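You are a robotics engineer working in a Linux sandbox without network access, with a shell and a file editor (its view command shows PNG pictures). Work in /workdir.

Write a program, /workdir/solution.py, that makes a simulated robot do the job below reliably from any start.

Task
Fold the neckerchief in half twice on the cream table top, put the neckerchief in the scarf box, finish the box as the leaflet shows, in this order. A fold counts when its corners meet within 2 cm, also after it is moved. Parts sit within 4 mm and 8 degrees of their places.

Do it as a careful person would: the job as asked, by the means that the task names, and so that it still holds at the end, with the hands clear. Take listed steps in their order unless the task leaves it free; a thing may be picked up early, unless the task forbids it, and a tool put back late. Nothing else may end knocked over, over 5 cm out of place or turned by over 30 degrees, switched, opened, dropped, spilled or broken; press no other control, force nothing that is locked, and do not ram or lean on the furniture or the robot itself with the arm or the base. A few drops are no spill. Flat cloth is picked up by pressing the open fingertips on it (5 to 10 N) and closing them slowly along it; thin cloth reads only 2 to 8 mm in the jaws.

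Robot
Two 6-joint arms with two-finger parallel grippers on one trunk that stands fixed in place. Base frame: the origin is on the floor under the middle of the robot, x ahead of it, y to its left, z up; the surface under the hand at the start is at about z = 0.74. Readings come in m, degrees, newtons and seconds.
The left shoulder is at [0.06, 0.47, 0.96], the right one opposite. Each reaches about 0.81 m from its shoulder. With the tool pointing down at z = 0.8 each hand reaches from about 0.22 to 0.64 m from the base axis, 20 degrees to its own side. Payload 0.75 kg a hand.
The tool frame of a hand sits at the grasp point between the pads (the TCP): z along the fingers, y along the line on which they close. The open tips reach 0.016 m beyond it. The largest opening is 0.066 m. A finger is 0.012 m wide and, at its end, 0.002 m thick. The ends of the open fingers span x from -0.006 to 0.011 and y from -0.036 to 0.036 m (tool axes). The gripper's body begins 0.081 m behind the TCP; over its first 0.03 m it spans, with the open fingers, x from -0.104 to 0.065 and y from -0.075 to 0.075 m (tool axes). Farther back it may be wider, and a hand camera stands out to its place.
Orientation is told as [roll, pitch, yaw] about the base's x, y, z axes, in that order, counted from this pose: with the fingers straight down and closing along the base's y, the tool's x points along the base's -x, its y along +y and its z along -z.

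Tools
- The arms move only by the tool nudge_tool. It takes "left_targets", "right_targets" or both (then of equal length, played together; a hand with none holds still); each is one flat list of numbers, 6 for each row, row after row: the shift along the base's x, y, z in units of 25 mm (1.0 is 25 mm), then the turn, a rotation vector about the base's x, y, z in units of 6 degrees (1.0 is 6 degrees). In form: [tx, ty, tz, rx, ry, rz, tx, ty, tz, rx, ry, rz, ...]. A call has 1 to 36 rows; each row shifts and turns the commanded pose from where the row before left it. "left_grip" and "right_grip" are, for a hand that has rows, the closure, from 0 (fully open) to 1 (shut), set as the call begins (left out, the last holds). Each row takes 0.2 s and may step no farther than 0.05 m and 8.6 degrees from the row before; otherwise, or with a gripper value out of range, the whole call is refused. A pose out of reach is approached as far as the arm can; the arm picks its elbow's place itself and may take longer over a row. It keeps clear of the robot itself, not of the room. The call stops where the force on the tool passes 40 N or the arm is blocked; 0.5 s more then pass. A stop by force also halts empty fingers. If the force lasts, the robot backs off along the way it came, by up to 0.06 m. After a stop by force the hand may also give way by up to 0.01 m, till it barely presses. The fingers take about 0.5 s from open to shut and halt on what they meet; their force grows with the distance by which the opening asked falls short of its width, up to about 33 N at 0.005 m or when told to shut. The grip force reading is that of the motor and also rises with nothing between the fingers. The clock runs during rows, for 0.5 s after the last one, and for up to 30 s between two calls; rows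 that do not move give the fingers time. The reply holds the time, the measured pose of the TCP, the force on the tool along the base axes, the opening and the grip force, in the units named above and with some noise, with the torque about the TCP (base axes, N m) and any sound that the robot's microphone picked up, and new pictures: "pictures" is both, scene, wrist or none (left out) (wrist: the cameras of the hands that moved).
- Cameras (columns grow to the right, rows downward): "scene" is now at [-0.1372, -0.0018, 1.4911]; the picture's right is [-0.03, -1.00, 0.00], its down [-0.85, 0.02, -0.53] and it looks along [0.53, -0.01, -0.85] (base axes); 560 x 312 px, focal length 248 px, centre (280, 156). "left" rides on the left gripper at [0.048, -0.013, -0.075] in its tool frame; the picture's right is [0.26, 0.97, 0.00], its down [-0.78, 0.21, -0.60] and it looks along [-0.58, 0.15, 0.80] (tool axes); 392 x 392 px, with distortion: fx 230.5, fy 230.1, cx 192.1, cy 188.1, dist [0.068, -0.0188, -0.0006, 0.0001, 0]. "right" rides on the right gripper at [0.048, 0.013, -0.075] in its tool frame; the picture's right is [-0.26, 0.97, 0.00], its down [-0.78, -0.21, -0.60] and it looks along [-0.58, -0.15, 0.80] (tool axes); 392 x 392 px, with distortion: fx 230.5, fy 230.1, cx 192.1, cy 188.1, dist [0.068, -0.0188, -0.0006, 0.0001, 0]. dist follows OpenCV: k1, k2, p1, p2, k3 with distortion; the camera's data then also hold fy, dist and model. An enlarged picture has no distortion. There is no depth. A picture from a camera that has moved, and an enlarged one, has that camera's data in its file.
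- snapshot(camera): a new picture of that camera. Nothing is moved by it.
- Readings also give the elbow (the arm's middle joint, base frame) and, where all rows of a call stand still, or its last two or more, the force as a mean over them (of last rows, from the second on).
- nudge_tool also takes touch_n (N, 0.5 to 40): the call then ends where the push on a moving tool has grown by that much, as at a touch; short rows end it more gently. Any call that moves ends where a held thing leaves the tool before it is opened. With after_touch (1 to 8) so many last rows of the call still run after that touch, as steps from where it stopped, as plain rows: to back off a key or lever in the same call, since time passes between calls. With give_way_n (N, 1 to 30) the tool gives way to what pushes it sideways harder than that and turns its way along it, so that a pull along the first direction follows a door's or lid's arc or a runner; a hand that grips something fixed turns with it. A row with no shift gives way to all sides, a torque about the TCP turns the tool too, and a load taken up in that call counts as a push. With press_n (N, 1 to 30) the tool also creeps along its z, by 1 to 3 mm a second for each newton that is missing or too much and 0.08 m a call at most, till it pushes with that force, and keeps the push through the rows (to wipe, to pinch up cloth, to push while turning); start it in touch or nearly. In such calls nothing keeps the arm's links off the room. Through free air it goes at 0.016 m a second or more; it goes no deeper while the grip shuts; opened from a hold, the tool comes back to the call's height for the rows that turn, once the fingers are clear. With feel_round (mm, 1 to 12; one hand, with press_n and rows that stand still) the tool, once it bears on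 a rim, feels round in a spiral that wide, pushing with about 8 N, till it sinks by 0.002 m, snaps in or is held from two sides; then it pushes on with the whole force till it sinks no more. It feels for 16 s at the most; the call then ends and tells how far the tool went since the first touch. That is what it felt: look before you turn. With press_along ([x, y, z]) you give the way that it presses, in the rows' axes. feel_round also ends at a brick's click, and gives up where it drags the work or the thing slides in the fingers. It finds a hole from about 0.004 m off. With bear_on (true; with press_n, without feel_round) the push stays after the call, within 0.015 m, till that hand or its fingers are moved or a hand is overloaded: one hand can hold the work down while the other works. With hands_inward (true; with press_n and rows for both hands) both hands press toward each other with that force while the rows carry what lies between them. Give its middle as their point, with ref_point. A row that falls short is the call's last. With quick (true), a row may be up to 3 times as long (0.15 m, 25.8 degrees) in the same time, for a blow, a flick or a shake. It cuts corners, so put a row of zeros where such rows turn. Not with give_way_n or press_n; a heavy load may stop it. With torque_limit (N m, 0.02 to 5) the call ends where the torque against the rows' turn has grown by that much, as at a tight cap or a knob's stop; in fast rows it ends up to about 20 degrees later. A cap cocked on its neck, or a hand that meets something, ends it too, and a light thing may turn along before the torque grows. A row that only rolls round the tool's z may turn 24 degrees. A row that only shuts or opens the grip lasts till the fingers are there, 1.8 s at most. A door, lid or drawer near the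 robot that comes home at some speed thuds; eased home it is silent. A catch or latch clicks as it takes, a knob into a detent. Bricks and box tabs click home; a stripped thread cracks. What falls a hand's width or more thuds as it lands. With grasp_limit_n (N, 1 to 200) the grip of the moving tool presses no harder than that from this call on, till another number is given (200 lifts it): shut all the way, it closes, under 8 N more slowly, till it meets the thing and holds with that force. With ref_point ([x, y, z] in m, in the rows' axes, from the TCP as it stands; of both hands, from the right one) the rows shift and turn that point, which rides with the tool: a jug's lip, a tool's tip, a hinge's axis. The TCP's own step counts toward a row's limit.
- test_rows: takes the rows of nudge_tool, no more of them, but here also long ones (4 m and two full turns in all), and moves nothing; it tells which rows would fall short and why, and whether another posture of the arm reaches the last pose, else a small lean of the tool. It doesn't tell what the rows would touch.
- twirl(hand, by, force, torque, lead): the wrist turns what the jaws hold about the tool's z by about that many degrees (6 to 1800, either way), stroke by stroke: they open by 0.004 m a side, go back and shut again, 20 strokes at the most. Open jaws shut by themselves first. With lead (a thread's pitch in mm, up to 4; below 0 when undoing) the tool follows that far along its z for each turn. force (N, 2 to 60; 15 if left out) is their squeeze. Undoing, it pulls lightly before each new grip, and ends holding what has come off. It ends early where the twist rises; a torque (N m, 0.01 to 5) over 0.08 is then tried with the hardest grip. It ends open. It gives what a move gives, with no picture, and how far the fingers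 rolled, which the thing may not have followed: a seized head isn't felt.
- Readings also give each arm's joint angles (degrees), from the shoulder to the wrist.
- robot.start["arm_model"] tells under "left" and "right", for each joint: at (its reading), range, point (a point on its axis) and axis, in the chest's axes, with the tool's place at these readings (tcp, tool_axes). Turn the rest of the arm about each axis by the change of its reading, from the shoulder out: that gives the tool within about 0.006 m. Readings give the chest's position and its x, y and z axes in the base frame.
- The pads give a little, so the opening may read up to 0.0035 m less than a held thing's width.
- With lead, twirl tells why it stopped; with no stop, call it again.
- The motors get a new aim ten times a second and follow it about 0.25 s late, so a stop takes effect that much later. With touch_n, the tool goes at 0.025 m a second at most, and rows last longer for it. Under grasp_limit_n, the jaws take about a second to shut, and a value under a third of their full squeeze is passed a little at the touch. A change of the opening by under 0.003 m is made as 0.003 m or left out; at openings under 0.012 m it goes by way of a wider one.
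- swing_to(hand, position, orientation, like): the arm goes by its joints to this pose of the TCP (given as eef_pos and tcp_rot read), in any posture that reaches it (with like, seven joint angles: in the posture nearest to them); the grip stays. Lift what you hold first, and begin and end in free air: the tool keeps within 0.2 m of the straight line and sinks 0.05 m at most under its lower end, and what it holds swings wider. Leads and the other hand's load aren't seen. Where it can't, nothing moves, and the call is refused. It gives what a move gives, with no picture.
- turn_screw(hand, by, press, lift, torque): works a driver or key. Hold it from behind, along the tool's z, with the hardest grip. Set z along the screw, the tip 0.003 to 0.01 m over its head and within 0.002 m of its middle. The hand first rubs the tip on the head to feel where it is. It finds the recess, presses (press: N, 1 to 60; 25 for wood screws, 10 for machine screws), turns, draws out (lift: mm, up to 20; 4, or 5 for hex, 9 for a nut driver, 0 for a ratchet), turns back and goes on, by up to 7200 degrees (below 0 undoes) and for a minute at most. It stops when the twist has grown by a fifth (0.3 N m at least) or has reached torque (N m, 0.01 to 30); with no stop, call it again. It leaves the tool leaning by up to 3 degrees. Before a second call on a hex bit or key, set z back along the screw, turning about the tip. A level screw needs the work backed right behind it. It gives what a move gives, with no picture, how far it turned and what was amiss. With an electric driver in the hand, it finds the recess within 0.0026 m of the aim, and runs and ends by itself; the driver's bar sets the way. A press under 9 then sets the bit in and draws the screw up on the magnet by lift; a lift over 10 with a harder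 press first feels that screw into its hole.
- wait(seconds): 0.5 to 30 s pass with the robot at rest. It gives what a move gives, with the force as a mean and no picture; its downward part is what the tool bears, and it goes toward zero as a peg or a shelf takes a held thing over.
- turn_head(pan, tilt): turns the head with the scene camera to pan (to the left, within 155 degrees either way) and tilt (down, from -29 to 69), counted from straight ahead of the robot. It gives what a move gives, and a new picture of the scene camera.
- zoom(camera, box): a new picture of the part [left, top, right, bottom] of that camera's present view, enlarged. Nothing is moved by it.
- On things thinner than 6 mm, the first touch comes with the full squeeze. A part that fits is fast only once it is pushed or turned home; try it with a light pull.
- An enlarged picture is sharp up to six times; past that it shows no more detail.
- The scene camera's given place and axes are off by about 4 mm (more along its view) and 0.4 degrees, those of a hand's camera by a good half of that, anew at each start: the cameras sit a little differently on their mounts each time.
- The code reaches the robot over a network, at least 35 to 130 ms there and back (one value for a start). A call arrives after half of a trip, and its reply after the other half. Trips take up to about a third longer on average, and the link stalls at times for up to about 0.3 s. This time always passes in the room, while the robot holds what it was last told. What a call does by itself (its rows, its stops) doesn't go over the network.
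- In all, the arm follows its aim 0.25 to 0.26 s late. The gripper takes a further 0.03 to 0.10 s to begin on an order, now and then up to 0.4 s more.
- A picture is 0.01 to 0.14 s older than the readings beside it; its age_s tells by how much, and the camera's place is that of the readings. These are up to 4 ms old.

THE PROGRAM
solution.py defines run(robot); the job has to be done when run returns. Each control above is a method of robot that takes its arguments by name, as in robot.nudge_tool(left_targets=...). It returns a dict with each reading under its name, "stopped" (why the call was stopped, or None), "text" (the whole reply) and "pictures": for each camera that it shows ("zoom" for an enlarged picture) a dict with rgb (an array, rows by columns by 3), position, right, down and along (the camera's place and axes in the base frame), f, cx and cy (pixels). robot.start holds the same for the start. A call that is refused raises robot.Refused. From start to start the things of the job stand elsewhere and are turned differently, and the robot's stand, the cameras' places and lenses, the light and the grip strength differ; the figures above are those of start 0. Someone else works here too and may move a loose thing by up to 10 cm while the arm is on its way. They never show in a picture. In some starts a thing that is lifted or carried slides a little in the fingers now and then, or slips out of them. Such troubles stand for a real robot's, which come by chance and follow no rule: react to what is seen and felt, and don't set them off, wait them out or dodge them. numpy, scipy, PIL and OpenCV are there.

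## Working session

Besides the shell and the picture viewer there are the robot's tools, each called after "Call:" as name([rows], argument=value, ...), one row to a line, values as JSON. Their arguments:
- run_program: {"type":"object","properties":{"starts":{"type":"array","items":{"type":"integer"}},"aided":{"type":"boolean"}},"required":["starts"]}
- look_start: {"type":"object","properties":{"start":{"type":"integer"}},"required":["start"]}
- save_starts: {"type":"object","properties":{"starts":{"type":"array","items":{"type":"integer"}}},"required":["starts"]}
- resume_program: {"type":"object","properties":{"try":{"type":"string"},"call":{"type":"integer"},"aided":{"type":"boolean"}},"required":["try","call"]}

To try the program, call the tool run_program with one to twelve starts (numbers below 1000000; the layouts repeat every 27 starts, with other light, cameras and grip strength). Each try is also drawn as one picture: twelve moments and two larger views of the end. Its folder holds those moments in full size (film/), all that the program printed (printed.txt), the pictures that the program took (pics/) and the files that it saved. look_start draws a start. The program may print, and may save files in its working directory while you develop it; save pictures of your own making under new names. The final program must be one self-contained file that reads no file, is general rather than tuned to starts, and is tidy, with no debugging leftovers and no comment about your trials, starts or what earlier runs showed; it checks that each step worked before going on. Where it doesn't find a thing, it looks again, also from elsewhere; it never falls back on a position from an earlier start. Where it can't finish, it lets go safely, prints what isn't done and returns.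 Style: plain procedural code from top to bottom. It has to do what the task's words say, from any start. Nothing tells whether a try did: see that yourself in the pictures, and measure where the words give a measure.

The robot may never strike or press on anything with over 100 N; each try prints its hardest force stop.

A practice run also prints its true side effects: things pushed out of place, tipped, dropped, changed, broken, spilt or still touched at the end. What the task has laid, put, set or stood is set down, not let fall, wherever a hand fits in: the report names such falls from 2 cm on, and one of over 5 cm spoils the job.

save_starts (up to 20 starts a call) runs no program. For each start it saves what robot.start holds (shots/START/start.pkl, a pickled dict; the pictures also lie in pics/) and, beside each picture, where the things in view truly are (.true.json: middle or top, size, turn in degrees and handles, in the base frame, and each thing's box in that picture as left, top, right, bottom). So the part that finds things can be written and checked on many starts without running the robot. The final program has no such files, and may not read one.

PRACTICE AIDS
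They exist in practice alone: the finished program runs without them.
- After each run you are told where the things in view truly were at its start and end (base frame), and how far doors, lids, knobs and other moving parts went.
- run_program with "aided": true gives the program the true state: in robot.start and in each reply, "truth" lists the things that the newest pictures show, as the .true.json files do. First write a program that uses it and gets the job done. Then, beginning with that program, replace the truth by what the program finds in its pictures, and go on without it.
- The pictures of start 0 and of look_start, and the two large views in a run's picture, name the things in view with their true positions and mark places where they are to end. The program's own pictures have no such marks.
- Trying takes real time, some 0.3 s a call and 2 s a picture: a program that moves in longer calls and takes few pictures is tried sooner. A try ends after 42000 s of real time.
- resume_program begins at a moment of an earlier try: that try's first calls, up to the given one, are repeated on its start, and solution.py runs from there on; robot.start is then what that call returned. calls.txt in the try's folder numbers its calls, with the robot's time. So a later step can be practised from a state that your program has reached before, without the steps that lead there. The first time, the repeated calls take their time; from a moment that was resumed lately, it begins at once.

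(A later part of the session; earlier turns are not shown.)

```bash
cd /workdir; sed -n 1,471p dev/p1_core.py
```

```text
"""Folds the neckerchief twice, packs it and five small gifts into the scarf box, and puts the lid on.

All lengths are in metres in the base frame and all angles in degrees, joint angles (radians) apart.
"""
import cv2
import numpy as np
from scipy.ndimage import map_coordinates
from scipy.optimize import least_squares
from scipy.spatial import ConvexHull
from scipy.spatial.transform import Rotation

HANDS = ("left", "right")
SIDE = {"left": 1, "right": -1}
OTHER = {"left": "right", "right": "left"}
JOINTS = [0, 1, 3, 4, 5, 6]                 # the third of the seven readings is no joint
UP = np.array([0.0, 0.0, 1.0])
FINGERS_DOWN = np.diag([-1.0, 1.0, -1.0])
TIP = 0.016                                 # fingertips beyond the TCP
JAWS = 0.066                                # widest opening

W = {}                                      # the robot, its last reply and all that has been measured


class Trouble(Exception):
    """A step that cannot be finished."""


# ---------------------------------------------------------------- geometry

def unit(v):
    v = np.asarray(v, float)
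    return v / max(np.linalg.norm(v), 1e-12)


def dist(a, b):
    return float(np.linalg.norm(np.asarray(a, float) - np.asarray(b, float)))


def wrap(angle, period=360.0):
    return (angle + period / 2) % period - period / 2


def heading(angle):
    return np.array([np.cos(np.radians(angle)), np.sin(np.radians(angle))])


def bearing(v):
    return float(np.degrees(np.arctan2(v[1], v[0])))


def turn(rotvec):
    return cv2.Rodrigues(np.asarray(rotvec, float))[0]


def turn_of(matrix):
    return Rotation.from_matrix(matrix).as_rotvec()


def frame(position, rotation=None):
    T = np.eye(4)
    T[:3, 3] = position
    if rotation is not None:
        T[:3, :3] = rotation
    return T


def apply(T, points):
    return np.asarray(points, float) @ T[:3, :3].T + T[:3, 3]


def shifted(T, by):
    return frame(T[:3, 3] + by, T[:3, :3])


def above(xy, height):
    """The point that lies `height` over the table at xy."""
    return np.array([xy[0], xy[1], W["table"] + height])


def flat_frame(place, height=0.0):
    """The frame of a thing that lies level at place = (x, y, yaw)."""
    return frame(above(place, height), turn(UP * np.radians(place[2])))


def tool_pose(point, yaw, lean=0.0, toward=None, depth=TIP):
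    """The TCP pose that has the point `depth` along the fingers at `point`.

    The jaws close across the direction `yaw`; the fingers lean by `lean` toward the direction `toward`.
    """
    axis = np.append(heading((yaw if toward is None else toward) - 90), 0)
    R = turn(axis * np.radians(lean)) @ turn(UP * np.radians(yaw)) @ FINGERS_DOWN
    return frame(np.asarray(point, float) - depth * R[:, 2], R)


def between(A, B, t):
    R = turn(t * turn_of(B[:3, :3] @ A[:3, :3].T)) @ A[:3, :3]
    return frame(A[:3, 3] * (1 - t) + B[:3, 3] * t, R)


def gap(A, B):
    """The distance and the angle between two poses."""
    return dist(A[:3, 3], B[:3, 3]), float(np.degrees(np.linalg.norm(turn_of(B[:3, :3] @ A[:3, :3].T))))


# ---------------------------------------------------------------- the arms

def load_arms(start):
    chest = np.array(start["chest position"])
    for hand in HANDS:
        model = start["arm_model"][hand]
        W[hand] = {
            "at": np.radians(model["at"])[JOINTS],
            "range": np.radians(model["range"])[JOINTS],
            "axes": np.array([unit(model["axis"][j]) for j in JOINTS]),
            "points": np.array(model["point"])[JOINTS] + chest,
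            "tool": frame(model["tcp"] + chest, Rotation.from_matrix(np.array(model["tool_axes"]).T).as_matrix()),
            "offsets": np.zeros(6),         # true joint angles minus their readings
            "base": np.eye(4),              # true place of the whole arm, from its given one
            "mount": np.eye(4),             # true place of the hand's camera, from its given one
        }


def chain(hand, q):
    """The tool pose at the joint angles q, with each joint's axis and a point on it."""
    arm, T, axes, points = W[hand], np.eye(4), [], []
    for axis, point, angle in zip(arm["axes"], arm["points"], q - arm["at"]):
        axes.append(T[:3, :3] @ axis)
        points.append(apply(T, point))
        R = turn(axis * angle)
        T = T @ frame(point - R @ point, R)
    return T @ arm["tool"], np.array(axes), np.array(points)


def shoulder(hand):
    return W[hand]["points"][1]


def outward(hand, point):
    """The direction from the hand's shoulder to a point."""
    return bearing(np.asarray(point)[:2] - shoulder(hand)[:2])


def solve_arm(hand, goal, seed=None, margin=3.0):
    """True joint angles, elbow up, that give the pose; None if the arm cannot take it."""
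    goal, (_, top, elbow, _, wrist, _) = np.linalg.inv(W[hand]["base"]) @ goal, W[hand]["points"]
    if dist(goal[:3, 3] - 0.2 * goal[:3, 2], top) > dist(top, elbow) + dist(elbow, wrist):
        return None
    if seed is None:
        waist = np.radians(outward(hand, goal[:3, 3] - 0.2 * goal[:3, 2])) * W[hand]["axes"][0][2]
        q = np.array([waist, 0.3, 1.4, 0.0, 1.2, 0.0])
        T, axes, _ = chain(hand, q)
        x = turn(np.cross(goal[:3, 2], T[:3, 2])) @ goal[:3, 0]
        q[5] = np.arctan2(np.cross(T[:3, 0], x) @ axes[5], T[:3, 0] @ x)
    else:
        q = np.array(seed)
    for _ in range(40):
        T, axes, points = chain(hand, q)
        error = np.r_[goal[:3, 3] - T[:3, 3], 0.2 * turn_of(goal[:3, :3] @ T[:3, :3].T)]
        if np.linalg.norm(error) < 2e-5:
            break
        J = np.vstack([np.cross(axes, T[:3, 3] - points).T, 0.2 * axes.T])
        step = np.linalg.solve(J.T @ J + 1e-5 * np.eye(6), J.T @ error)
        q += step * min(1.0, 0.3 / np.abs(step).max())
    else:
        return None
    if seed is None:
        q[5] = wrap(q[5], 2 * np.pi)
    low, high = W[hand]["range"].T
    room = np.radians(margin)
    if (q < low + room).any() or (q > high - room).any():
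        return None
    if q[2] < np.radians(20) + room or q[2] > np.radians(155):
        return None                         # stretched or folded up
    if margin >= 0 and (q[4] < np.radians(12) or abs(q[3]) > np.radians(100)):
        return None                         # close to a wrist flip
    return q


def reaches(hand, *poses, margin=3.0):
    """Whether the arm can pass through these poses, one after the other."""
    q = None
    for T in poses:
        q = solve_arm(hand, T, q, margin)
        if q is None:
            return False
    return True


def read_joints(hand, reply=None):
    return np.radians((reply or W["reply"])[hand + "_joint angles"])[JOINTS]


def read_pose(hand, reply=None):
    reply = reply or W["reply"]
    R = Rotation.from_euler("xyz", reply[hand + "_tcp_rot"], degrees=True).as_matrix()
    return frame(reply[hand + "_eef_pos"], R @ FINGERS_DOWN)


def correction(hand, q, errors):
    """What takes a pose as read at the joint readings q to the true one."""
    return errors["base"] @ chain(hand, q + errors["offsets"])[0] @ np.linalg.inv(chain(hand, q)[0])


def pose(hand):
    """The true pose of the TCP."""
    return correction(hand, read_joints(hand), W[hand]) @ read_pose(hand)


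def tips(hand):
    return apply(pose(hand), [0, 0, TIP])


def yaw_of(hand):
    """The yaw that the hand has once its lean is taken out, within half a turn of the way from its shoulder."""
    R = pose(hand)[:3, :3]
    R = turn(unit(np.cross(R[:, 2], -UP)) * np.arccos(np.clip(-R[2, 2], -1, 1))) @ R
    out = outward(hand, tips(hand))
    return out + wrap(bearing(-R[:, 0]) - out)


def opening(hand):
    return W["reply"][hand + "_grip_width"]


# ---------------------------------------------------------------- moving

def nudge(rows, grips=None, **options):
    """One call of nudge_tool. rows: for each hand (n, 6) steps in metres and radians; grips: openings."""
    longest = np.array([[1.995], [1.43]]) * (3 if options.get("quick") else 1)
    for hand, steps in rows.items():
        steps = np.reshape(steps, (-1, 2, 3)) / [[0.025], [np.radians(6)]]
        options[hand + "_targets"] = (steps / np.maximum(np.linalg.norm(steps, axis=2, keepdims=True) / longest, 1)).ravel().tolist()
    for hand, width in (grips or {}).items():
        options[hand + "_grip"] = float(np.clip(1 - width / JAWS, 0, 1))
    W["reply"] = W["robot"].nudge_tool(**options)
    return W["reply"]


def still(hands, count=1, grips=None, **options):
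    return nudge({hand: np.zeros((count, 6)) for hand in hands}, grips, **options)


def play(postures, rest=0, grips=None, **options):
    """Takes the arms through true joint angles, one set a row, and then rests for some rows."""
    rows = {}
    for hand, path in postures.items():
        poses = [chain(hand, q - W[hand]["offsets"])[0] for q in path]
        poses.insert(0, chain(hand, read_joints(hand))[0])
        poses[0][:3, 3] = read_pose(hand)[:3, 3]
        rows[hand] = [np.r_[B[:3, 3] - A[:3, 3], turn_of(B[:3, :3] @ A[:3, :3].T)] for A, B in zip(poses, poses[1:])]
        rows[hand] += [np.zeros(6)] * rest
    count = len(next(iter(rows.values())))
    calls = -(-count // 36)
    for k, part in enumerate(np.array_split(np.arange(count), calls)):
        chosen = {key: value for key, value in options.items() if key != "pictures" or k == calls - 1}
        reply = nudge({hand: [steps[i] for i in part] for hand, steps in rows.items()}, grips, **chosen)
        if reply["stopped"]:
            break
    return reply


def posture(hand):
    return read_joints(hand) + W[hand]["offsets"]


def glide(paths, step=0.03, swivel=7.0, **options):
    """Moves each hand along straight lines through its list of poses; the hands keep time."""
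    now = {hand: pose(hand) for hand in paths}
    postures = {hand: [posture(hand)] for hand in paths}
    for goals in zip(*paths.values()):
        gaps = [gap(now[hand], goal) for hand, goal in zip(paths, goals)]
        count = int(np.ceil(max(max(d / step, a / swivel, 0.01) for d, a in gaps)))
        for hand, goal in zip(paths, goals):
            for i in range(1, count + 1):
                q = solve_arm(hand, between(now[hand], goal, i / count), postures[hand][-1], margin=-3.0)
                if q is None:
                    raise Trouble(f"the {hand} arm cannot follow its path")
                postures[hand].append(q)
            now[hand] = goal
    return play({hand: path[1:] for hand, path in postures.items()}, **options)


def swing(goals, step=0.04, **options):
    """Moves the hands by their joints to these poses, never lower on the way than at the lower end."""
    ends = {}
    for hand, goal in goals.items():
        ends[hand] = solve_arm(hand, goal, margin=0.0)
        if ends[hand] is None:
            raise Trouble(f"the {hand} arm cannot reach {np.round(goal[:3, 3], 2)}")
    t = np.linspace(0, 1, 25)[:, None]
    count = 1
    for hand, end in ends.items():
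        poses = [chain(hand, q)[0] for q in posture(hand) * (1 - t) + end * t]
        pace = max(max(d / step, a / 7.5) for d, a in map(gap, poses, poses[1:]))
        count = max(count, int(np.ceil(pace * (12 if options.get("quick") else 24))))
    postures = {}
    for hand, end in ends.items():
        t = np.linspace(0, 1, count + 1)[1:, None]
        floor = min(pose(hand)[2, 3], goals[hand][2, 3])
        postures[hand] = []
        for q in posture(hand) * (1 - t) + end * t:
            T = W[hand]["base"] @ chain(hand, q)[0]
            raised = solve_arm(hand, shifted(T, UP * (floor - T[2, 3])), q, -3.0) if T[2, 3] < floor else None
            postures[hand].append(q if raised is None else raised)
    return play(postures, **options)


def cross_wrist(hand, pitch):
    """Bends the wrist through its straight position to this angle, while the fingertips keep their place."""
    q = posture(hand)
    place = apply(chain(hand, q)[0], [0, 0, TIP]) + 0.01 * UP
    q[4] = np.radians(pitch)
    for _ in range(10):
        T, axes, points = chain(hand, q)
        tip = apply(T, [0, 0, TIP])
        q[:3] += np.linalg.solve(np.cross(axes[:3], tip - points[:3]).T, place - tip)
    q -= W[hand]["offsets"]
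    T = chain(hand, q)[0]
    angles = Rotation.from_matrix(T[:3, :3] @ FINGERS_DOWN).as_euler("xyz", degrees=True)
    W["reply"] = W["robot"].swing_to(hand=hand, position=T[:3, 3].tolist(), orientation=angles.tolist(),
                                     like=np.insert(np.degrees(q), 2, 0).tolist())


def uncross_wrists(hands):
    for hand in hands:
        if posture(hand)[4] < 0:
            cross_wrist(hand, 25)


def settle(goals, within=0.002, tries=3, **options):
    """Corrects what sag and friction have left between the hands and their goals."""
    for _ in range(tries):
        off = [hand for hand in goals if gap(pose(hand), goals[hand])[0] > within]
        if not off:
            break
        glide({hand: [goals[hand]] for hand in off}, step=0.01, rest=1, **options)


def rest_pose(hand):
    return tool_pose(shoulder(hand) + [0.24, 0.2 * SIDE[hand], 0.06], 0)


def park(*hands, **options):
    """Takes the hands up and out to the sides, where they hide nothing from the head camera."""
    hands = [hand for hand in hands if gap(pose(hand), rest_pose(hand))[0] > 0.03]
    low = {hand: [shifted(pose(hand), UP * (W["table"] + 0.13 - tips(hand)[2]))]
           for hand in hands if tips(hand)[2] < W["table"] + 0.11}
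    low = {hand: path for hand, path in low.items() if reaches(hand, pose(hand), *path, margin=-3.0)}
    if low:
        glide(low)
    uncross_wrists(hands)
    if hands:
        swing({hand: rest_pose(hand) for hand in hands}, quick=True, **options)


# ---------------------------------------------------------------- the cameras

def given_frame(picture):
    axes = np.stack([picture["right"], picture["down"], picture["along"]], 1)
    return frame(picture["position"], Rotation.from_matrix(axes).as_matrix())


def view_of(picture, camera):
    """A picture together with the true place of its camera."""
    view = {"rgb": picture["rgb"], "camera": camera, "given": given_frame(picture), "dist": picture.get("dist"),
            "f": np.array([picture["f"], picture.get("fy", picture["f"])]),
            "centre": np.array([picture["cx"], picture["cy"]])}
    if camera != "scene":
        view["q"] = read_joints(camera)
        view["tool"] = pose(camera)
        view["opening"] = opening(camera)
    view["T"] = camera_frame(view, W[camera])
    return view


def camera_frame(view, errors):
    T = view["given"] @ errors["mount"]
    return T if view["camera"] == "scene" else correction(view["camera"], view["q"], errors) @ T


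def distort(view, xy):
    if view["dist"] is None:
        return xy
    k1, k2, p1, p2, k3 = view["dist"]
    x, y = xy[..., 0], xy[..., 1]
    r = np.minimum(x * x + y * y, 2.5)
    gain = 1 + k1 * r + k2 * r ** 2 + k3 * r ** 3
    return np.stack([x * gain + 2 * p1 * x * y + p2 * (r + 2 * x * x),
                     y * gain + p1 * (r + 2 * y * y) + 2 * p2 * x * y], -1)


def project(view, points, T=None):
    """Pixel coordinates of points; the middle of the first pixel is (0.5, 0.5)."""
    T = view["T"] if T is None else T
    local = (np.asarray(points, float) - T[:3, 3]) @ T[:3, :3]
    return distort(view, local[..., :2] / np.maximum(local[..., 2:], 1e-3)) * view["f"] + view["centre"]


def rays(view, pixels):
    seen = (np.asarray(pixels, float) - view["centre"]) / view["f"]
    xy = seen.copy()
    for _ in range(6):
        xy += seen - distort(view, xy)
    return np.concatenate([xy, np.ones_like(xy[..., :1])], -1) @ view["T"][:3, :3].T


def on_level(view, pixels, height):
    """Where the rays through these pixels pass at `height` over the table."""
    way, eye = rays(view, pixels), view["T"][:3, 3]
    return eye + way * ((W["table"] + height - eye[2]) / np.minimum(way[..., 2:], -1e-3))


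def sample(image, pixels):
    return map_coordinates(image, [pixels[..., 1] - 0.5, pixels[..., 0] - 0.5], order=1, mode="nearest")


def in_picture(view, pixels, border=1):
    rows, columns = view["rgb"].shape[:2]
    return ((pixels > border) & (pixels < np.array([columns, rows]) - border)).all(-1)


def look():
    W["overview"] = view_of(W["robot"].snapshot(camera="scene")["pictures"]["scene"], "scene")
    return W["overview"]


def look_at(points, border=0.02):
    """An enlarged picture from the head camera that shows these points and a border round them."""
    wide = W["overview"]
    points = np.atleast_2d(points)
    pixels = project(wide, np.vstack([points + d for d in np.vstack([np.eye(3), -np.eye(3)]) * border]))
    size = np.array(wide["rgb"].shape[1::-1])
    half = size / 2 * np.clip((np.ptp(pixels, axis=0) / size).max(), 1 / 6, 0.9)
    middle = np.clip((pixels.min(0) + pixels.max(0)) / 2, half, size - half)
    box = np.round(np.r_[middle - half, middle + half]).astype(int).tolist()
    return view_of(W["robot"].zoom(camera="scene", box=box)["pictures"]["zoom"], "scene")


def hand_view(hand):
    """The picture that came with the last reply, or a new one."""
    pictures = W["reply"]["pictures"]
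    return view_of((pictures if hand in pictures else W["robot"].snapshot(camera=hand)["pictures"])[hand], hand)


def plan_of(view, low, high, height, cell):
    """The picture redrawn from above at `height` over the table: rows go with x, columns with y."""
    x, y = np.meshgrid(np.arange(low[0], high[0], cell), np.arange(low[1], high[1], cell), indexing="ij")
    pixels = project(view, np.stack([x, y, np.full_like(x, W["table"] + height)], -1))
    where = (pixels - 0.5).astype(np.float32)
    return cv2.remap(view["rgb"], where[..., 0], where[..., 1], cv2.INTER_LINEAR), in_picture(view, pixels)


def learn_tint(view):
    """Notes the colour of the cream table top in this camera: colours are told relative to it."""
    rgb, seen = plan_of(view, (0.25, -0.6), (0.7, 0.6), 0.0, 0.005)
    colours = rgb[seen].astype(float)
    light = colours[:, 1] > 0.7 * np.percentile(colours[:, 1], 90)
    W[view["camera"]]["tint"] = np.median(colours[light], 0)


def colour(view, rgb=None, blur=0.8):
    """Redness, blueness and lightness (logarithms; the table top has zero of each)."""
    rgb = cv2.GaussianBlur((view["rgb"] if rgb is None else rgb).astype(np.float32), (0, 0), blur)
    tint = W[view["camera"]]["tint"]
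    r, g, b = np.moveaxis(np.log(rgb / tint + 0.04), -1, 0) - np.log(1.04)
    return r - g, b - g, np.maximum(np.maximum(r, g), b)


def navy(view, rgb=None):
    red, blue, light = colour(view, rgb)
    return (blue - red > 0.4) & (red < 0.05) & (blue > 0.25) & (light < -0.1)
```

```bash
cd /workdir; cat dev/p2_calib.py dev/p5_lid.py dev/p8_dev.py dev/m_all.py
```

```text
# ---------------------------------------------------------------- box and lid, and calibration on them

def block(length, width, low, high):
    return np.array([[x * length / 2, y * width / 2, z] for z in (low, high)
                     for x, y in ((1, 1), (-1, 1), (-1, -1), (1, -1))])


BOX_HIGH, LID_HIGH = 0.040, 0.022
SHAPES = {"box": block(0.308, 0.248, 0.0, BOX_HIGH), "lid": block(0.318, 0.258, 0.0, LID_HIGH)}


def find_carton(name, view):
    """The rough place (x, y, yaw of the long side) of the box or the lid, or None."""
    half, cell, low = SHAPES[name][0, :2], 0.005, np.array([0.0, -1.0])
    rgb, seen = plan_of(view, low, (0.95, 1.0), SHAPES[name][-1, 2], cell)
    dark = navy(view, rgb) if name == "lid" else np.clip(-colour(view, rgb, 0.5)[2] - 0.2, 0, 1)
    dark = np.where(seen, dark, 0.3).astype(np.float32)
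    grid = np.stack(np.mgrid[-48:49, -48:49], -1) * cell
    best = (0.45, None)
    for yaw in range(-90, 90, 3):
        out = (abs(grid @ np.array([heading(yaw), heading(yaw + 90)]).T) - half).max(-1)
        around = (out > 0.012) & (out < 0.025) if name == "lid" else (out > 0.02) & (out < 0.03)
        parts = ([(out < -0.003, 1.0), (around, -1.0)] if name == "lid" else
                 [((out > -0.008) & (out < 0.002), 1.0), (out < -0.03, -1.0), (around, -0.3)])
        pattern = sum(weight * part / part.sum() for part, weight in parts).astype(np.float32)
        score = cv2.filter2D(dark, -1, pattern)
        at = np.unravel_index(score.argmax(), score.shape)
        if score[at] > best[0]:
            best = score[at], np.r_[low + np.array(at) * cell, yaw]
    return best[1]


def outline_edges(view, corners, reach, T=None):
    """Points where the picture steps from navy to light, sought within `reach` pixels of a block's outline.

    Each row: the edge's two corners, the share of the way between them, the pixel and the outward normal.
    """
    T = view["T"] if T is None else T
    if "edges" not in view:
        red, blue, _ = colour(view)
        view["edges"] = blue - red, view["rgb"] @ np.array([0.6, 0.4, 0.0]) / W[view["camera"]]["tint"][1]
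    blueness, lightness = view["edges"]
    local = (corners - T[:3, 3]) @ T[:3, :3]
    hull = ConvexHull(local[:, :2] / np.maximum(local[:, 2:], 1e-3), qhull_options="QJ").vertices
    share, along = np.linspace(0.04, 0.96, 24)[:, None], np.arange(-reach - 3, reach + 3.01, 0.5)
    found = []
    for a, b in zip(hull, np.roll(hull, -1)):
        if dist(corners[a], corners[b]) < 0.1:
            continue
        points = corners[a] * (1 - share) + corners[b] * share
        pixels = project(view, points, T)
        tangent = project(view, points + 1e-3 * (corners[b] - corners[a]), T) - pixels
        normal = tangent[:, ::-1] * [1, -1] / np.maximum(np.linalg.norm(tangent, axis=1, keepdims=True), 1e-9)
        lines = pixels[:, None] + normal[:, None] * along[:, None]
        blue, light, inside = sample(blueness, lines), sample(lightness, lines), in_picture(view, lines)
        fits = (light[:, :-12] < 0.6 * light[:, 12:]) & (abs(blue[:, 12:]) < 0.25) & (light[:, 12:] > 0.4)
        if view["camera"] != "scene":       # the black fingers are no carton
            fits &= blue[:, :-12] > 0.3
        rise = (light[:, 7:-5] - light[:, 5:-7]) * (fits & inside[:, :-12] & inside[:, 12:])
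        for i in np.flatnonzero(rise.max(1) > 0.06):
            j = rise[i].argmax() + 6
            profile = light[i, j - 5:j + 6]
            profile = np.clip((profile - profile[0]) / max(profile[-1] - profile[0], 0.05), -0.3, 1.3)
            edge = along[j + 5] - (profile[1:] + profile[:-1]).sum() / 4
            found.append([a, b, share[i, 0], *(pixels[i] + normal[i] * edge), *normal[i]])
    return np.array(found).reshape(-1, 7)


def edge_misses(view, corners, edges, T=None):
    points = corners[edges[:, 0].astype(int)] * (1 - edges[:, 2:3]) + corners[edges[:, 1].astype(int)] * edges[:, 2:3]
    return ((project(view, points, T) - edges[:, 3:5]) * edges[:, 5:]).sum(1)


def carton_corners(name, place, table=None):
    return apply(flat_frame(place, 0.0 if table is None else table - W["table"]), SHAPES[name])


def locate_carton(name):
    """The exact place of the box or the lid on the table, from the head camera; None if it isn't seen."""
    place = find_carton(name, look())
    if place is None:
        return None, None
    view = look_at(carton_corners(name, place), 0.04)
    for reach in (25, 12, 5, 3):
        edges = outline_edges(view, carton_corners(name, place), reach)
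        if len(edges) < 30:
            return None, None
        place = least_squares(lambda p: edge_misses(view, carton_corners(name, p), edges), place,
                              loss="soft_l1", f_scale=reach / 8, x_scale=[1e-3, 1e-3, 0.3]).x
    return place, view


def nudged(T, x):
    return T @ frame(x[3:], turn(x[:3]))


def match_outline(view, corners):
    """Edge points of a block in a hand's picture whose camera place is only roughly known."""
    x, spread = np.zeros(6), np.array([0.05] * 3 + [0.01] * 3)
    for reach in (35, 25, 15, 8, 4, 3):
        edges = outline_edges(view, corners, reach, nudged(view["T"], x))
        if len(edges) < 20:
            return None
        x = least_squares(lambda x: np.r_[edge_misses(view, corners, edges, nudged(view["T"], x)),
                                          x / spread * reach / 8], x, loss="soft_l1", f_scale=reach / 10).x
    return edges if np.median(abs(edge_misses(view, corners, edges, nudged(view["T"], x)))) < 0.4 else None


def aimed_pose(hand, target, yaw, lean, distance):
    """A pose whose camera, from that distance, has the target in the part of its picture that the fingers leave free."""
    R = tool_pose(np.zeros(3), yaw, lean)[:3, :3]
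    sight = R @ unit([-0.35, 0.09 * SIDE[hand], 0.98])
    return frame(target - distance * sight - R @ [0.048, -0.013 * SIDE[hand], -0.075], R)


def survey_poses(hand, target):
    """Eight unlike postures from which the hand's camera sees the target."""
    poses = []
    for yaw, lean in ((-100, 15), (-70, -15), (-35, 15), (0, -10), (20, 20), (45, -20), (75, 25), (100, -10)):
        for distance, less in ((0.36, 0), (0.32, 0), (0.36, 10), (0.32, 10), (0.36, -10), (0.3, 20), (0.3, -20)):
            T = aimed_pose(hand, target, yaw * SIDE[hand], lean - less, distance)
            x, y, z = T[:3, 3]
            if 0.16 < x < 0.55 and y * SIDE[hand] > 0.1 and z > W["table"] + 0.16 and reaches(hand, T):
                poses.append(T)
                break
    return poses


def adjust(views):
    """Fits the joint offsets, the cameras' mounts, the table's height and both cartons' places to the views."""
    arm = [0.015, 0.01, 0.015, 0.04, 0.04, 0.06] + [0.004] * 3 + [0.002] * 3 + [0.002, 0.002, 1e-6] + [0.005] * 3
    spread = np.r_[arm * 2, [0.007] * 3 + [0.005] * 3, [0.02, 0.02, 3.0] * 2, 0.005]
    start = np.r_[np.zeros(42), W["box"], W["lid"], W["table"]]

    def unpack(z):
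        x = start + z * spread
        errors = {"scene": {"mount": nudged(np.eye(4), x[36:42])}}
        for hand, part in zip(HANDS, (x[:18], x[18:36])):
            errors[hand] = {"offsets": part[:6], "mount": nudged(np.eye(4), part[6:12]),
                            "base": nudged(frame(shoulder(hand)), part[12:]) @ frame(-shoulder(hand))}
        return errors, {"box": x[42:45], "lid": x[45:48]}, x[48]

    def misses(z):
        errors, places, table = unpack(z)
        corners = {name: carton_corners(name, place, table) for name, place in places.items()}
        return np.concatenate([edge_misses(view, corners[name], edges, camera_frame(view, errors[view["camera"]]))
                               for view, name, edges in views] + [0.6 * z])

    z = np.zeros(len(start))
    for reach in (4, 3, None):
        z = least_squares(misses, z, loss="soft_l1", f_scale=0.5, max_nfev=15).x
        errors, places, table = unpack(z)
        if reach:
            views = [(view, name, outline_edges(view, carton_corners(name, places[name], table), reach,
                                                camera_frame(view, errors[view["camera"]])))
                     for view, name in {(id(view), name): (view, name) for view, _, _ in views for name in places}.values()]
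    for camera, found in errors.items():
        W[camera].update(found)
    W.update(places, table=table)
    return float(np.median(abs(misses(z)))), sum(len(edges) for _, _, edges in views)


def free_lane(margin):
    """The least and the greatest y that are this far from the box and from the lid."""
    return carton_corners("box", W["box"])[:, 1].max() + margin, carton_corners("lid", W["lid"])[:, 1].min() - margin


def lay_out():
    """Notes the middle of the table and where it begins."""
    W["middle"] = W["box"][1] + 0.385
    view = look()
    red, blue, light = colour(view, plan_of(view, (0.2, W["middle"] - 0.2), (0.3, W["middle"] + 0.3), 0.0, 0.004)[0])
    cream = ((np.hypot(red, blue) < 0.12) & (light > -0.4)).mean(1) > 0.3
    W["near"] = 0.2 + 0.004 * int(np.flatnonzero(np.r_[True, ~cream[:-5]]).max())


def calibrate():
    """Looks at the box and the lid with all three cameras, and from that finds how the readings are off."""
    target = {"left": "lid", "right": "box"}
    for attempt in range(4):
        park(*HANDS)
        head = W["robot"].turn_head(pan=(0, 0, 6, -6)[attempt], tilt=(44, 48, 50, 50)[attempt])
        learn_tint(view_of(head["pictures"]["scene"], "scene"))
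        views = []
        for name in SHAPES:
            place, view = locate_carton(name)
            if place is not None:
                W[name] = place
                views.append((view, name, outline_edges(view, carton_corners(name, place), 6)))
        if len(views) < 2:
            continue
        tours = {hand: survey_poses(hand, above(W[target[hand]], 0.02)) for hand in HANDS}
        seen = {hand: 0 for hand in HANDS}
        for k in range(max(map(len, tours.values()))):
            goals = {hand: tour[k] for hand, tour in tours.items() if k < len(tour)}
            swing(goals, rest=3, pictures="wrist", grips={hand: JAWS for hand in goals})
            for hand in goals:
                view, name = hand_view(hand), target[hand]
                if k == 0:
                    learn_tint(view)
                edges = match_outline(view, carton_corners(name, W[name]))
                if edges is not None:
                    views.append((view, name, edges))
                    seen[hand] += 1
        park(*HANDS)
        again = {name: locate_carton(name)[0] for name in SHAPES}
        if any(place is None or dist(place[:2], W[name][:2]) > 0.002 for name, place in again.items()):
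            continue
        if min(seen.values()) < 5:
            continue
        miss, count = adjust(views)
        note("calibrated", seen, miss, count)
        if miss < 0.4 and count > 500:
            W["box at first"] = W["box"].copy()
            lay_out()
            return
    raise Trouble("the box and the lid were not seen clearly")


# ---------------------------------------------------------------- the lid

RIBBON, KNOT = 0.025, 0.027                 # widths; the knot's is along the lid's long side
LID_HOME = BOX_HIGH + 0.002 - LID_HIGH      # height of the lid's rim when it sits on the box


def lid_marks(eye):
    """Points on the edges of the lid's navy fields that show well from `eye`, and points just inside these."""
    length, width, _ = SHAPES["lid"][0]
    marks = [(x, RIBBON / 2, 0, 1) for x in np.arange(0.03, length - 0.01, 0.008)]
    marks += [(RIBBON / 2, y, 1, 0) for y in np.arange(0.08, width - 0.005, 0.006)]
    marks += [(x, width, 0, -1) for x in np.arange(0.025, length - 0.01, 0.012)]
    marks += [(length, y, -1, 0) for y in np.arange(0.025, width - 0.01, 0.012)]
    marks = np.vstack([np.array(marks) * [a, b, a, b] for a in (1, -1) for b in (1, -1)])
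    outer = (abs(marks[:, :2]) == [length, width]).any(1)
    marks = marks[~outer | (((eye[:2] - marks[:, :2]) * marks[:, 2:]).sum(1) > 0)]
    top = np.full(len(marks), LID_HIGH)
    return np.c_[marks[:, :2], top], np.c_[marks[:, :2] + 0.001 * marks[:, 2:], top]


def fit_lid(view, T, spread, reaches_px):
    """The lid's frame, from a guess T and the spread of its errors (turns, shifts); None if it isn't there."""
    red, blue, _ = colour(view)
    rgb = view["rgb"] / W[view["camera"]]["tint"]
    points, inner = lid_marks(apply(np.linalg.inv(T), view["T"][:3, 3]))
    x = np.zeros(6)
    for reach in reaches_px:
        pixels = project(view, apply(nudged(T, x), points))
        normal = project(view, apply(nudged(T, x), inner)) - pixels
        along = project(view, apply(nudged(T, x), points + np.cross(inner - points, UP))) - pixels
        along /= np.linalg.norm(along, axis=1, keepdims=True)
        normal -= along * (normal * along).sum(1, keepdims=True)
        normal /= np.linalg.norm(normal, axis=1, keepdims=True)
        steps = np.arange(-reach - 3, reach + 3.01, 0.5)
        lines = pixels[:, None] + normal[:, None] * steps[:, None]
        blueness, warmth, inside = sample(blue - red, lines), sample(rgb[..., 0] - 0.5 * rgb[..., 2], lines), in_picture(view, lines)
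        fits = (blueness[:, 12:] > 0.35) & (blueness[:, :-12] < 0.15) & (warmth[:, :-12] > 0.15) & inside[:, 12:] & inside[:, :-12]
        fall = (warmth[:, 5:-7] - warmth[:, 7:-5]) * fits
        found = np.flatnonzero(fall.max(1) > 0.02)
        if len(found) < 25:
            return None
        best = fall[found] * (fall[found] > 0.6 * fall[found].max(1, keepdims=True))
        best *= abs(np.arange(fall.shape[1]) - fall[found].argmax(1)[:, None]) < 5
        seen = pixels[found] + normal[found] * (best @ steps[6:-6] / best.sum(1))[:, None]

        def misses(x):
            return ((project(view, apply(nudged(T, x), points[found])) - seen) * normal[found]).sum(1)
        x = least_squares(lambda x: np.r_[misses(x), x / spread], x, loss="soft_l1", f_scale=reach / 6, x_scale=spread).x
    note("fit_lid", view["camera"], len(found), "%.2f" % np.median(abs(misses(x))), np.degrees(x[:3]), x[3:] * 1000)
    return nudged(T, x) if np.median(abs(misses(x))) < 0.7 else None


def over_box(xy):
    return clearance([above(xy, 0.0)], carton_blocks("box")) < 0.11


def locate_lid():
    """The lid's frame wherever it lies, on the table or on the box; None if it isn't seen."""
    place = find_carton("lid", look())
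    if place is None:
        return None
    view = look_at(carton_corners("lid", place), 0.05)
    level = None if over_box(place) else fit_lid(view, flat_frame(place), [1e-4, 1e-4, 0.1, 0.01, 0.01, 1e-4], (15, 8, 4, 3))
    if level is not None:
        return level
    height = LID_HOME * over_box(place)
    middle = on_level(view, project(view, above(place, LID_HIGH)), LID_HIGH + height)
    return fit_lid(view, flat_frame([*middle[:2], place[2]], height), [0.1, 0.1, 0.1, 0.02, 0.02, 0.015], (20, 10, 5, 3))


def lid_in_hand(hand, held, spread=(0.05, 0.005, 0.03, 0.004, 0.004, 0.001)):
    """The lid's frame in the tool's, as the hand's camera shows it; None if it isn't where it should be."""
    view = hand_view(hand)
    dump("lid", (view, pose(hand) @ held))
    T = fit_lid(view, pose(hand) @ held, spread, (20, 10, 5, 3))
    return None if T is None else np.linalg.inv(pose(hand)) @ T


def knot_grips(hand, lid):
    """The tool's poses on the knot that the arm can take, best first."""
    poses = []
    for yaw in (90, -90):
        for lean in (0, 10, -10, 20, -20, 30, -30):
            T = lid @ tool_pose([0, 0, LID_HIGH + 0.005 + 0.00015 * abs(lean)], yaw, lean)
            if reaches(hand, T) and reaches(hand, shifted(T, UP * 0.07)):
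                poses.append((abs(lean) / 10 + abs(solve_arm(hand, T)[5]), T))
                break
    return [T for _, T in sorted(poses, key=lambda choice: choice[0])]


def take_lid(hand, lid, T):
    """Grips the lid by its knot. Gives the lid's frame in the tool's, or None."""
    grip = np.linalg.inv(lid) @ T
    over_all(hand, shifted(T, UP * 0.06), grips={hand: 0.05}, rest=2, pictures="wrist")
    seen = lid_in_hand(hand, np.linalg.inv(pose(hand)) @ lid, (0.003, 0.003, 0.02, 0.004, 0.004, 0.002))
    if seen is None or gap(pose(hand) @ seen, lid)[0] > 0.01:
        return None
    T = pose(hand) @ seen @ grip
    glide({hand: [shifted(T, UP * 0.025)]}, step=0.015, rest=1)
    settle({hand: shifted(T, UP * 0.025)})
    glide({hand: [T]}, step=0.008, rest=1)
    settle({hand: T}, 0.0015)
    still([hand], 5, {hand: 0}, grasp_limit_n=30)
    note("knot", opening(hand), W["reply"][hand + "_gripper_force"])
    if not holds_width(hand, KNOT):
        release(hand, 0.05 - min(opening(hand), 0.035))
        return None
    return np.linalg.inv(grip)


def carry_lid(hand, held, frames, step=0.02):
    """Takes the lid through these frames. Gives its frame in the tool's, seen anew, or None if it is gone."""
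    glide({hand: [T @ np.linalg.inv(held) for T in frames]}, step=step, rest=2, pictures="wrist")
    if not holds_width(hand, KNOT):
        return None
    seen = lid_in_hand(hand, held)
    return held if seen is None else seen


def lid_to_middle(hand, held):
    """Lays the lid, lengthwise like the box, on the middle of the table, where both hands reach it."""
    lid = pose(hand) @ held
    start = np.r_[lid[:2, 3], bearing(lid[:, 0])]
    goal = np.array([0.355, max(0.0, W["box"][1] + 0.29), 0.0])
    yaw = outward(hand, start) + wrap(bearing(np.cross(pose(hand)[:3, 1], UP)) - outward(hand, start))
    goal[2] = start[2] + (wrap(-start[2], 180) if hand == "right" else -90 - yaw if yaw < 45 else 90 - yaw)
    if hand == "right":
        frames = [flat_frame(place, max(lid[2, 3] - W["table"], BOX_HIGH) + 0.018) for place in (start, goal)]
    else:                                   # it turns where it is clear of the robot
        first, last = np.r_[0.41, start[1:]], np.array([0.41, (start[1] + goal[1]) / 2, goal[2]])
        frames = [flat_frame(place, 0.025) for place in (start, first, (first + last) / 2, last, goal)]
    held = carry_lid(hand, held, frames)
    if held is not None:
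        set_down(hand, flat_frame(goal) @ np.linalg.inv(held))


def slide_box_back(hand):
    """By the knot of its lid, slides a box that the work has shifted back to where it stood."""
    back = flat_frame(W["box at first"], 0.003) @ np.linalg.inv(flat_frame(W["box"]))
    glide({hand: [shifted(pose(hand), UP * 0.003), back @ pose(hand)]}, step=0.006, rest=1)
    sink(hand, shifted(pose(hand), -0.008 * UP), 3, PUSH)
    note("SLID", (W["box at first"] - W["box"]) * [1000, 1000, 1])
    W["box"] = W["box at first"]


def put_lid_on(held):
    hand = "right"
    lid = pose(hand) @ held
    start = np.r_[lid[:2, 3], bearing(lid[:, 0])]
    goal = np.r_[W["box"][:2], start[2] + wrap(W["box"][2] - start[2], 180)]
    held = carry_lid(hand, held, [flat_frame(start, BOX_HIGH + 0.022), flat_frame(goal, BOX_HIGH + 0.018)])
    if held is None:
        return
    if push_home(hand, held, goal, BOX_HIGH, LID_HOME):
        if dist(W["box"][:2], W["box at first"][:2]) > 0.025:
            slide_box_back(hand)
        release(hand)
    else:
        lid_to_middle(hand, held)


def forward_lid(lid):
    """Takes the lid one step nearer to its place: to where the right hand reaches it, or onto the box."""
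    place = lid[:2, 3]
    hand = "right" if dist(place, shoulder("right")[:2]) < 0.62 and knot_grips("right", lid) else "left"
    if not knot_grips(hand, lid):
        raise Trouble("the lid cannot be reached")
    box = locate_carton("box")[0] if hand == "right" and not over_box(place) else None
    held = take_lid(hand, lid, knot_grips(hand, lid)[0])
    if held is not None and box is not None:
        W["box"] = box
        put_lid_on(held)
    elif held is not None:
        lid_to_middle(hand, held)


def close_box():
    """Puts the lid on, till it is seen to sit level and all the way down."""
    for _ in range(12):
        try:
            survey()
            lid = locate_lid()
            if lid is None:
                continue
            note("lid", lid[:3, 3], np.degrees(lid[2, :2]))
            if over_box(lid[:2, 3]) and abs(lid[2, 3] - W["table"] - LID_HOME) < 0.007 and lid[2, 2] > np.cos(np.radians(1.6)):
                return
            forward_lid(lid)
        except Exception as trouble:
            note("TROUBLE", trouble, where())
            free_the_hands(trouble)
    raise Trouble("the lid is not on the box")


# ======== development only
import pickle, base64, zlib, time
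np.set_printoptions(precision=3, suppress=True, linewidth=200)
LOG = open("log.txt", "w")
CALLS = [0]; CPU = [0, 0]
def note(*a):
    print("%.0f #%d" % (W["reply"]["time_s"], CALLS[0]), *a, file=LOG, flush=True)
class Tap:
    def __init__(self, robot): self._r = robot; self.start = robot.start; self.Refused = robot.Refused
    def __getattr__(self, name):
        def call(**kw):
            cpu = time.process_time() - CPU[0]; r = getattr(self._r, name)(**kw); CALLS[0] += 1; CPU[1] += cpu; CPU[0] = time.process_time()
            if kw.get('quick'): note('quick rows', len(kw.get('left_targets', kw.get('right_targets'))) // 6, 'took %.2f cpu %.2f' % (r['time_s'] - W['reply']['time_s'], cpu))
            if r.get("truth"):
                for t in r["truth"]: TRUTH[t["name"] + ("" if "centre" in t else " top")] = t
            if r.get("stopped") and "as much as was asked" not in r["stopped"] or "short" in r["text"]:
                note("!!", name, r.get("stopped"), [l for l in r["text"].split("\n") if "short" in l])
            for l in r["text"].split("\n"):
                if "sound" in l or "hear" in l: note("~~", l)
            return r
        return call
TRUTH = {}
def mark(name):
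    if "MOCK" in globals(): return
    pickle.dump(({k: v for k, v in W.items() if k != "robot" and isinstance(k, str)}, CALLS[0]), open("mark_%03d_%s.pkl" % (CALLS[0], name), "wb"))
    note("MARK", name, CALLS[0])
def dump(name, obj):
    pickle.dump((obj, {k: v for k, v in W.items() if k != "robot" and isinstance(k, str)}, dict(TRUTH)), open("%03d_%s.pkl" % (CALLS[0], name), "wb"))
def begin(robot):
    if STATE:
        st = robot.start
        key = min(STATE, key=lambda k: abs(k[-1] - st.get("time_s", k[-1])) + (np.abs(np.array(k[:-1]) - st["left_joint angles"]).sum() if "left_joint angles" in st else 0))
        state, n = pickle.loads(zlib.decompress(base64.b64decode(STATE[key])))
        W.update(state); W["robot"] = Tap(robot); CALLS[0] = n; W["reply"]["pictures"] = {}
        if "left_eef_pos" in robot.start: W["reply"] = robot.start
        note("resumed", n, list(st)[:6]); look()
        return False
    W.update(robot=Tap(robot), reply=robot.start, table=0.74, scene={"mount": np.eye(4)})
    load_arms(robot.start)
    return True
def oc(tag=''):
    look()
    if 'neckerchief' not in TRUTH: return None
    t=TRUTH['neckerchief']; note(tag,np.array(t['own_corners']).ravel(),t['lies_open']); return np.array(t['own_corners'])
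def st(tag,h):
    r=W['reply']; note(tag,tips(h),r[h+'_ft_force'],r[h+'_grip_width'],r[h+'_gripper_force'])
PEEK=[0]
def peek(tag,hands):
    if PEEK[0]:
        for h in hands: dump("peek_%s_%s"%(tag,h),hand_view(h))
def meet(tag):
    c=oc(tag)
    if c is not None:
        d=sorted((round(1000*dist(c[i],c[j])),i,j) for i in range(4) for j in range(i)); note(tag,'MEET',d[:2],'max',d[-1][0])
    return c
OFFSET={'left':0,'right':0}
def hanging(tag):
    c=oc()
    if c is None: return
    for h in HANDS:
        t=tips(h); k=np.argsort(abs(c[:,1]-t[1]))[:2]; note(tag,h,k,[(c[i]-t)*1000 for i in sorted(k)])
OPT={}
import os
def pick(options):
    k=len(os.listdir('/workdir/runs')); note('PICK',k,options[k%len(options)]); return options[k%len(options)]
C0=[None]
def drawn(tag):
    c=oc()
    if c is not None and C0[0] is not None: note('DRAWN',tag,((c-C0[0])[:,1]*1000).round())
SHOTS=[]
def where():
    import traceback, sys
    return '<'.join(f.name for f in traceback.extract_tb(sys.exc_info()[2])[::-1])
def true_state(plan):
    c=meet('STATE'); dump('state',plan['view'])
    if c is None: return 'open'
    d=sorted(dist(c[i],c[j]) for i in range(4) for j in range(i))
    if d[-1]<.02: return 'twice'
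    o=TRUTH['neckerchief']['lies_open']
    if d[1]<.02 and .34<d[2] and d[-1]<.42 and .42<o<.58: return 'once'
    return 'open'
def drop_cloth():
    """takes the cloth out of the way of the gifts"""
    for k in range(3):
        survey()
        if len(W["cloth"]) < 12: return
        if fetch_cloth(k):
            hand = next(h for h in HANDS if holds_cloth(h) and opening(h) < .015); y = SIDE[hand] * .05; yaw = yaw_of(hand)
            haul({hand: [(.3, y, .56, yaw), (table_end() + .01, y, .56, yaw)]}, rest=5); haul({hand: [(table_end() + .01, y, .17, yaw)]})
            let_go(hand)
        put_down()
def ear(tag,sheet):
    c=oc('e')
    if c is None: return
    k=int(np.argmin(np.linalg.norm(c[:,:2]-sheet[0],axis=1))); txt=''
    if tag=='after':
        plan=see_cloth(); dump('after',plan['view']); found=find_corners(plan,.4)
        if found: sheet=min(found,key=lambda f:dist(f[0][0],c[k,:2]))[0]; txt='ear %s tucked %s'%(dog_eared(plan,sheet),tucked_under(plan,sheet))
    note('TIPTRUE',tag,k,(np.linalg.solve(sheet[1:].T,c[k,:2]-sheet[0])*1000).round(),'z%d'%(c[k,2]*1000-740),TRUTH['neckerchief']['lies_open'],txt)
OPT.update(until=800,box=0)
def run(robot):
    V=[]
    def stage(f,*a):
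        try: f(*a); note('DONE',f.__name__,*a,'cpu %.0f'%CPU[1]); return True
        except Exception as e:
            note('EXC',f.__name__,repr(e)[:200],where(),'cpu %.0f'%CPU[1])
            try: free_the_hands(e)
            except Exception as e: note('EXC2',repr(e)[:200],where())
    if begin(robot) and not stage(calibrate): return
    if not stage(fold_into_box): stage(drop_cloth)
    mark('gifts')
    stage(pack_gifts)
    park(*HANDS); V.append(look_at(carton_corners('box',W['box']),.02)); meet('END'); mark('lid')
    W['box at first']=W['box at first']+[.024,.012,3]
    stage(close_box); park(*HANDS)
    dump('x',V)
    if 'MOCK' not in globals(): W['robot'].turn_head(pan=0,tilt=-25)
```

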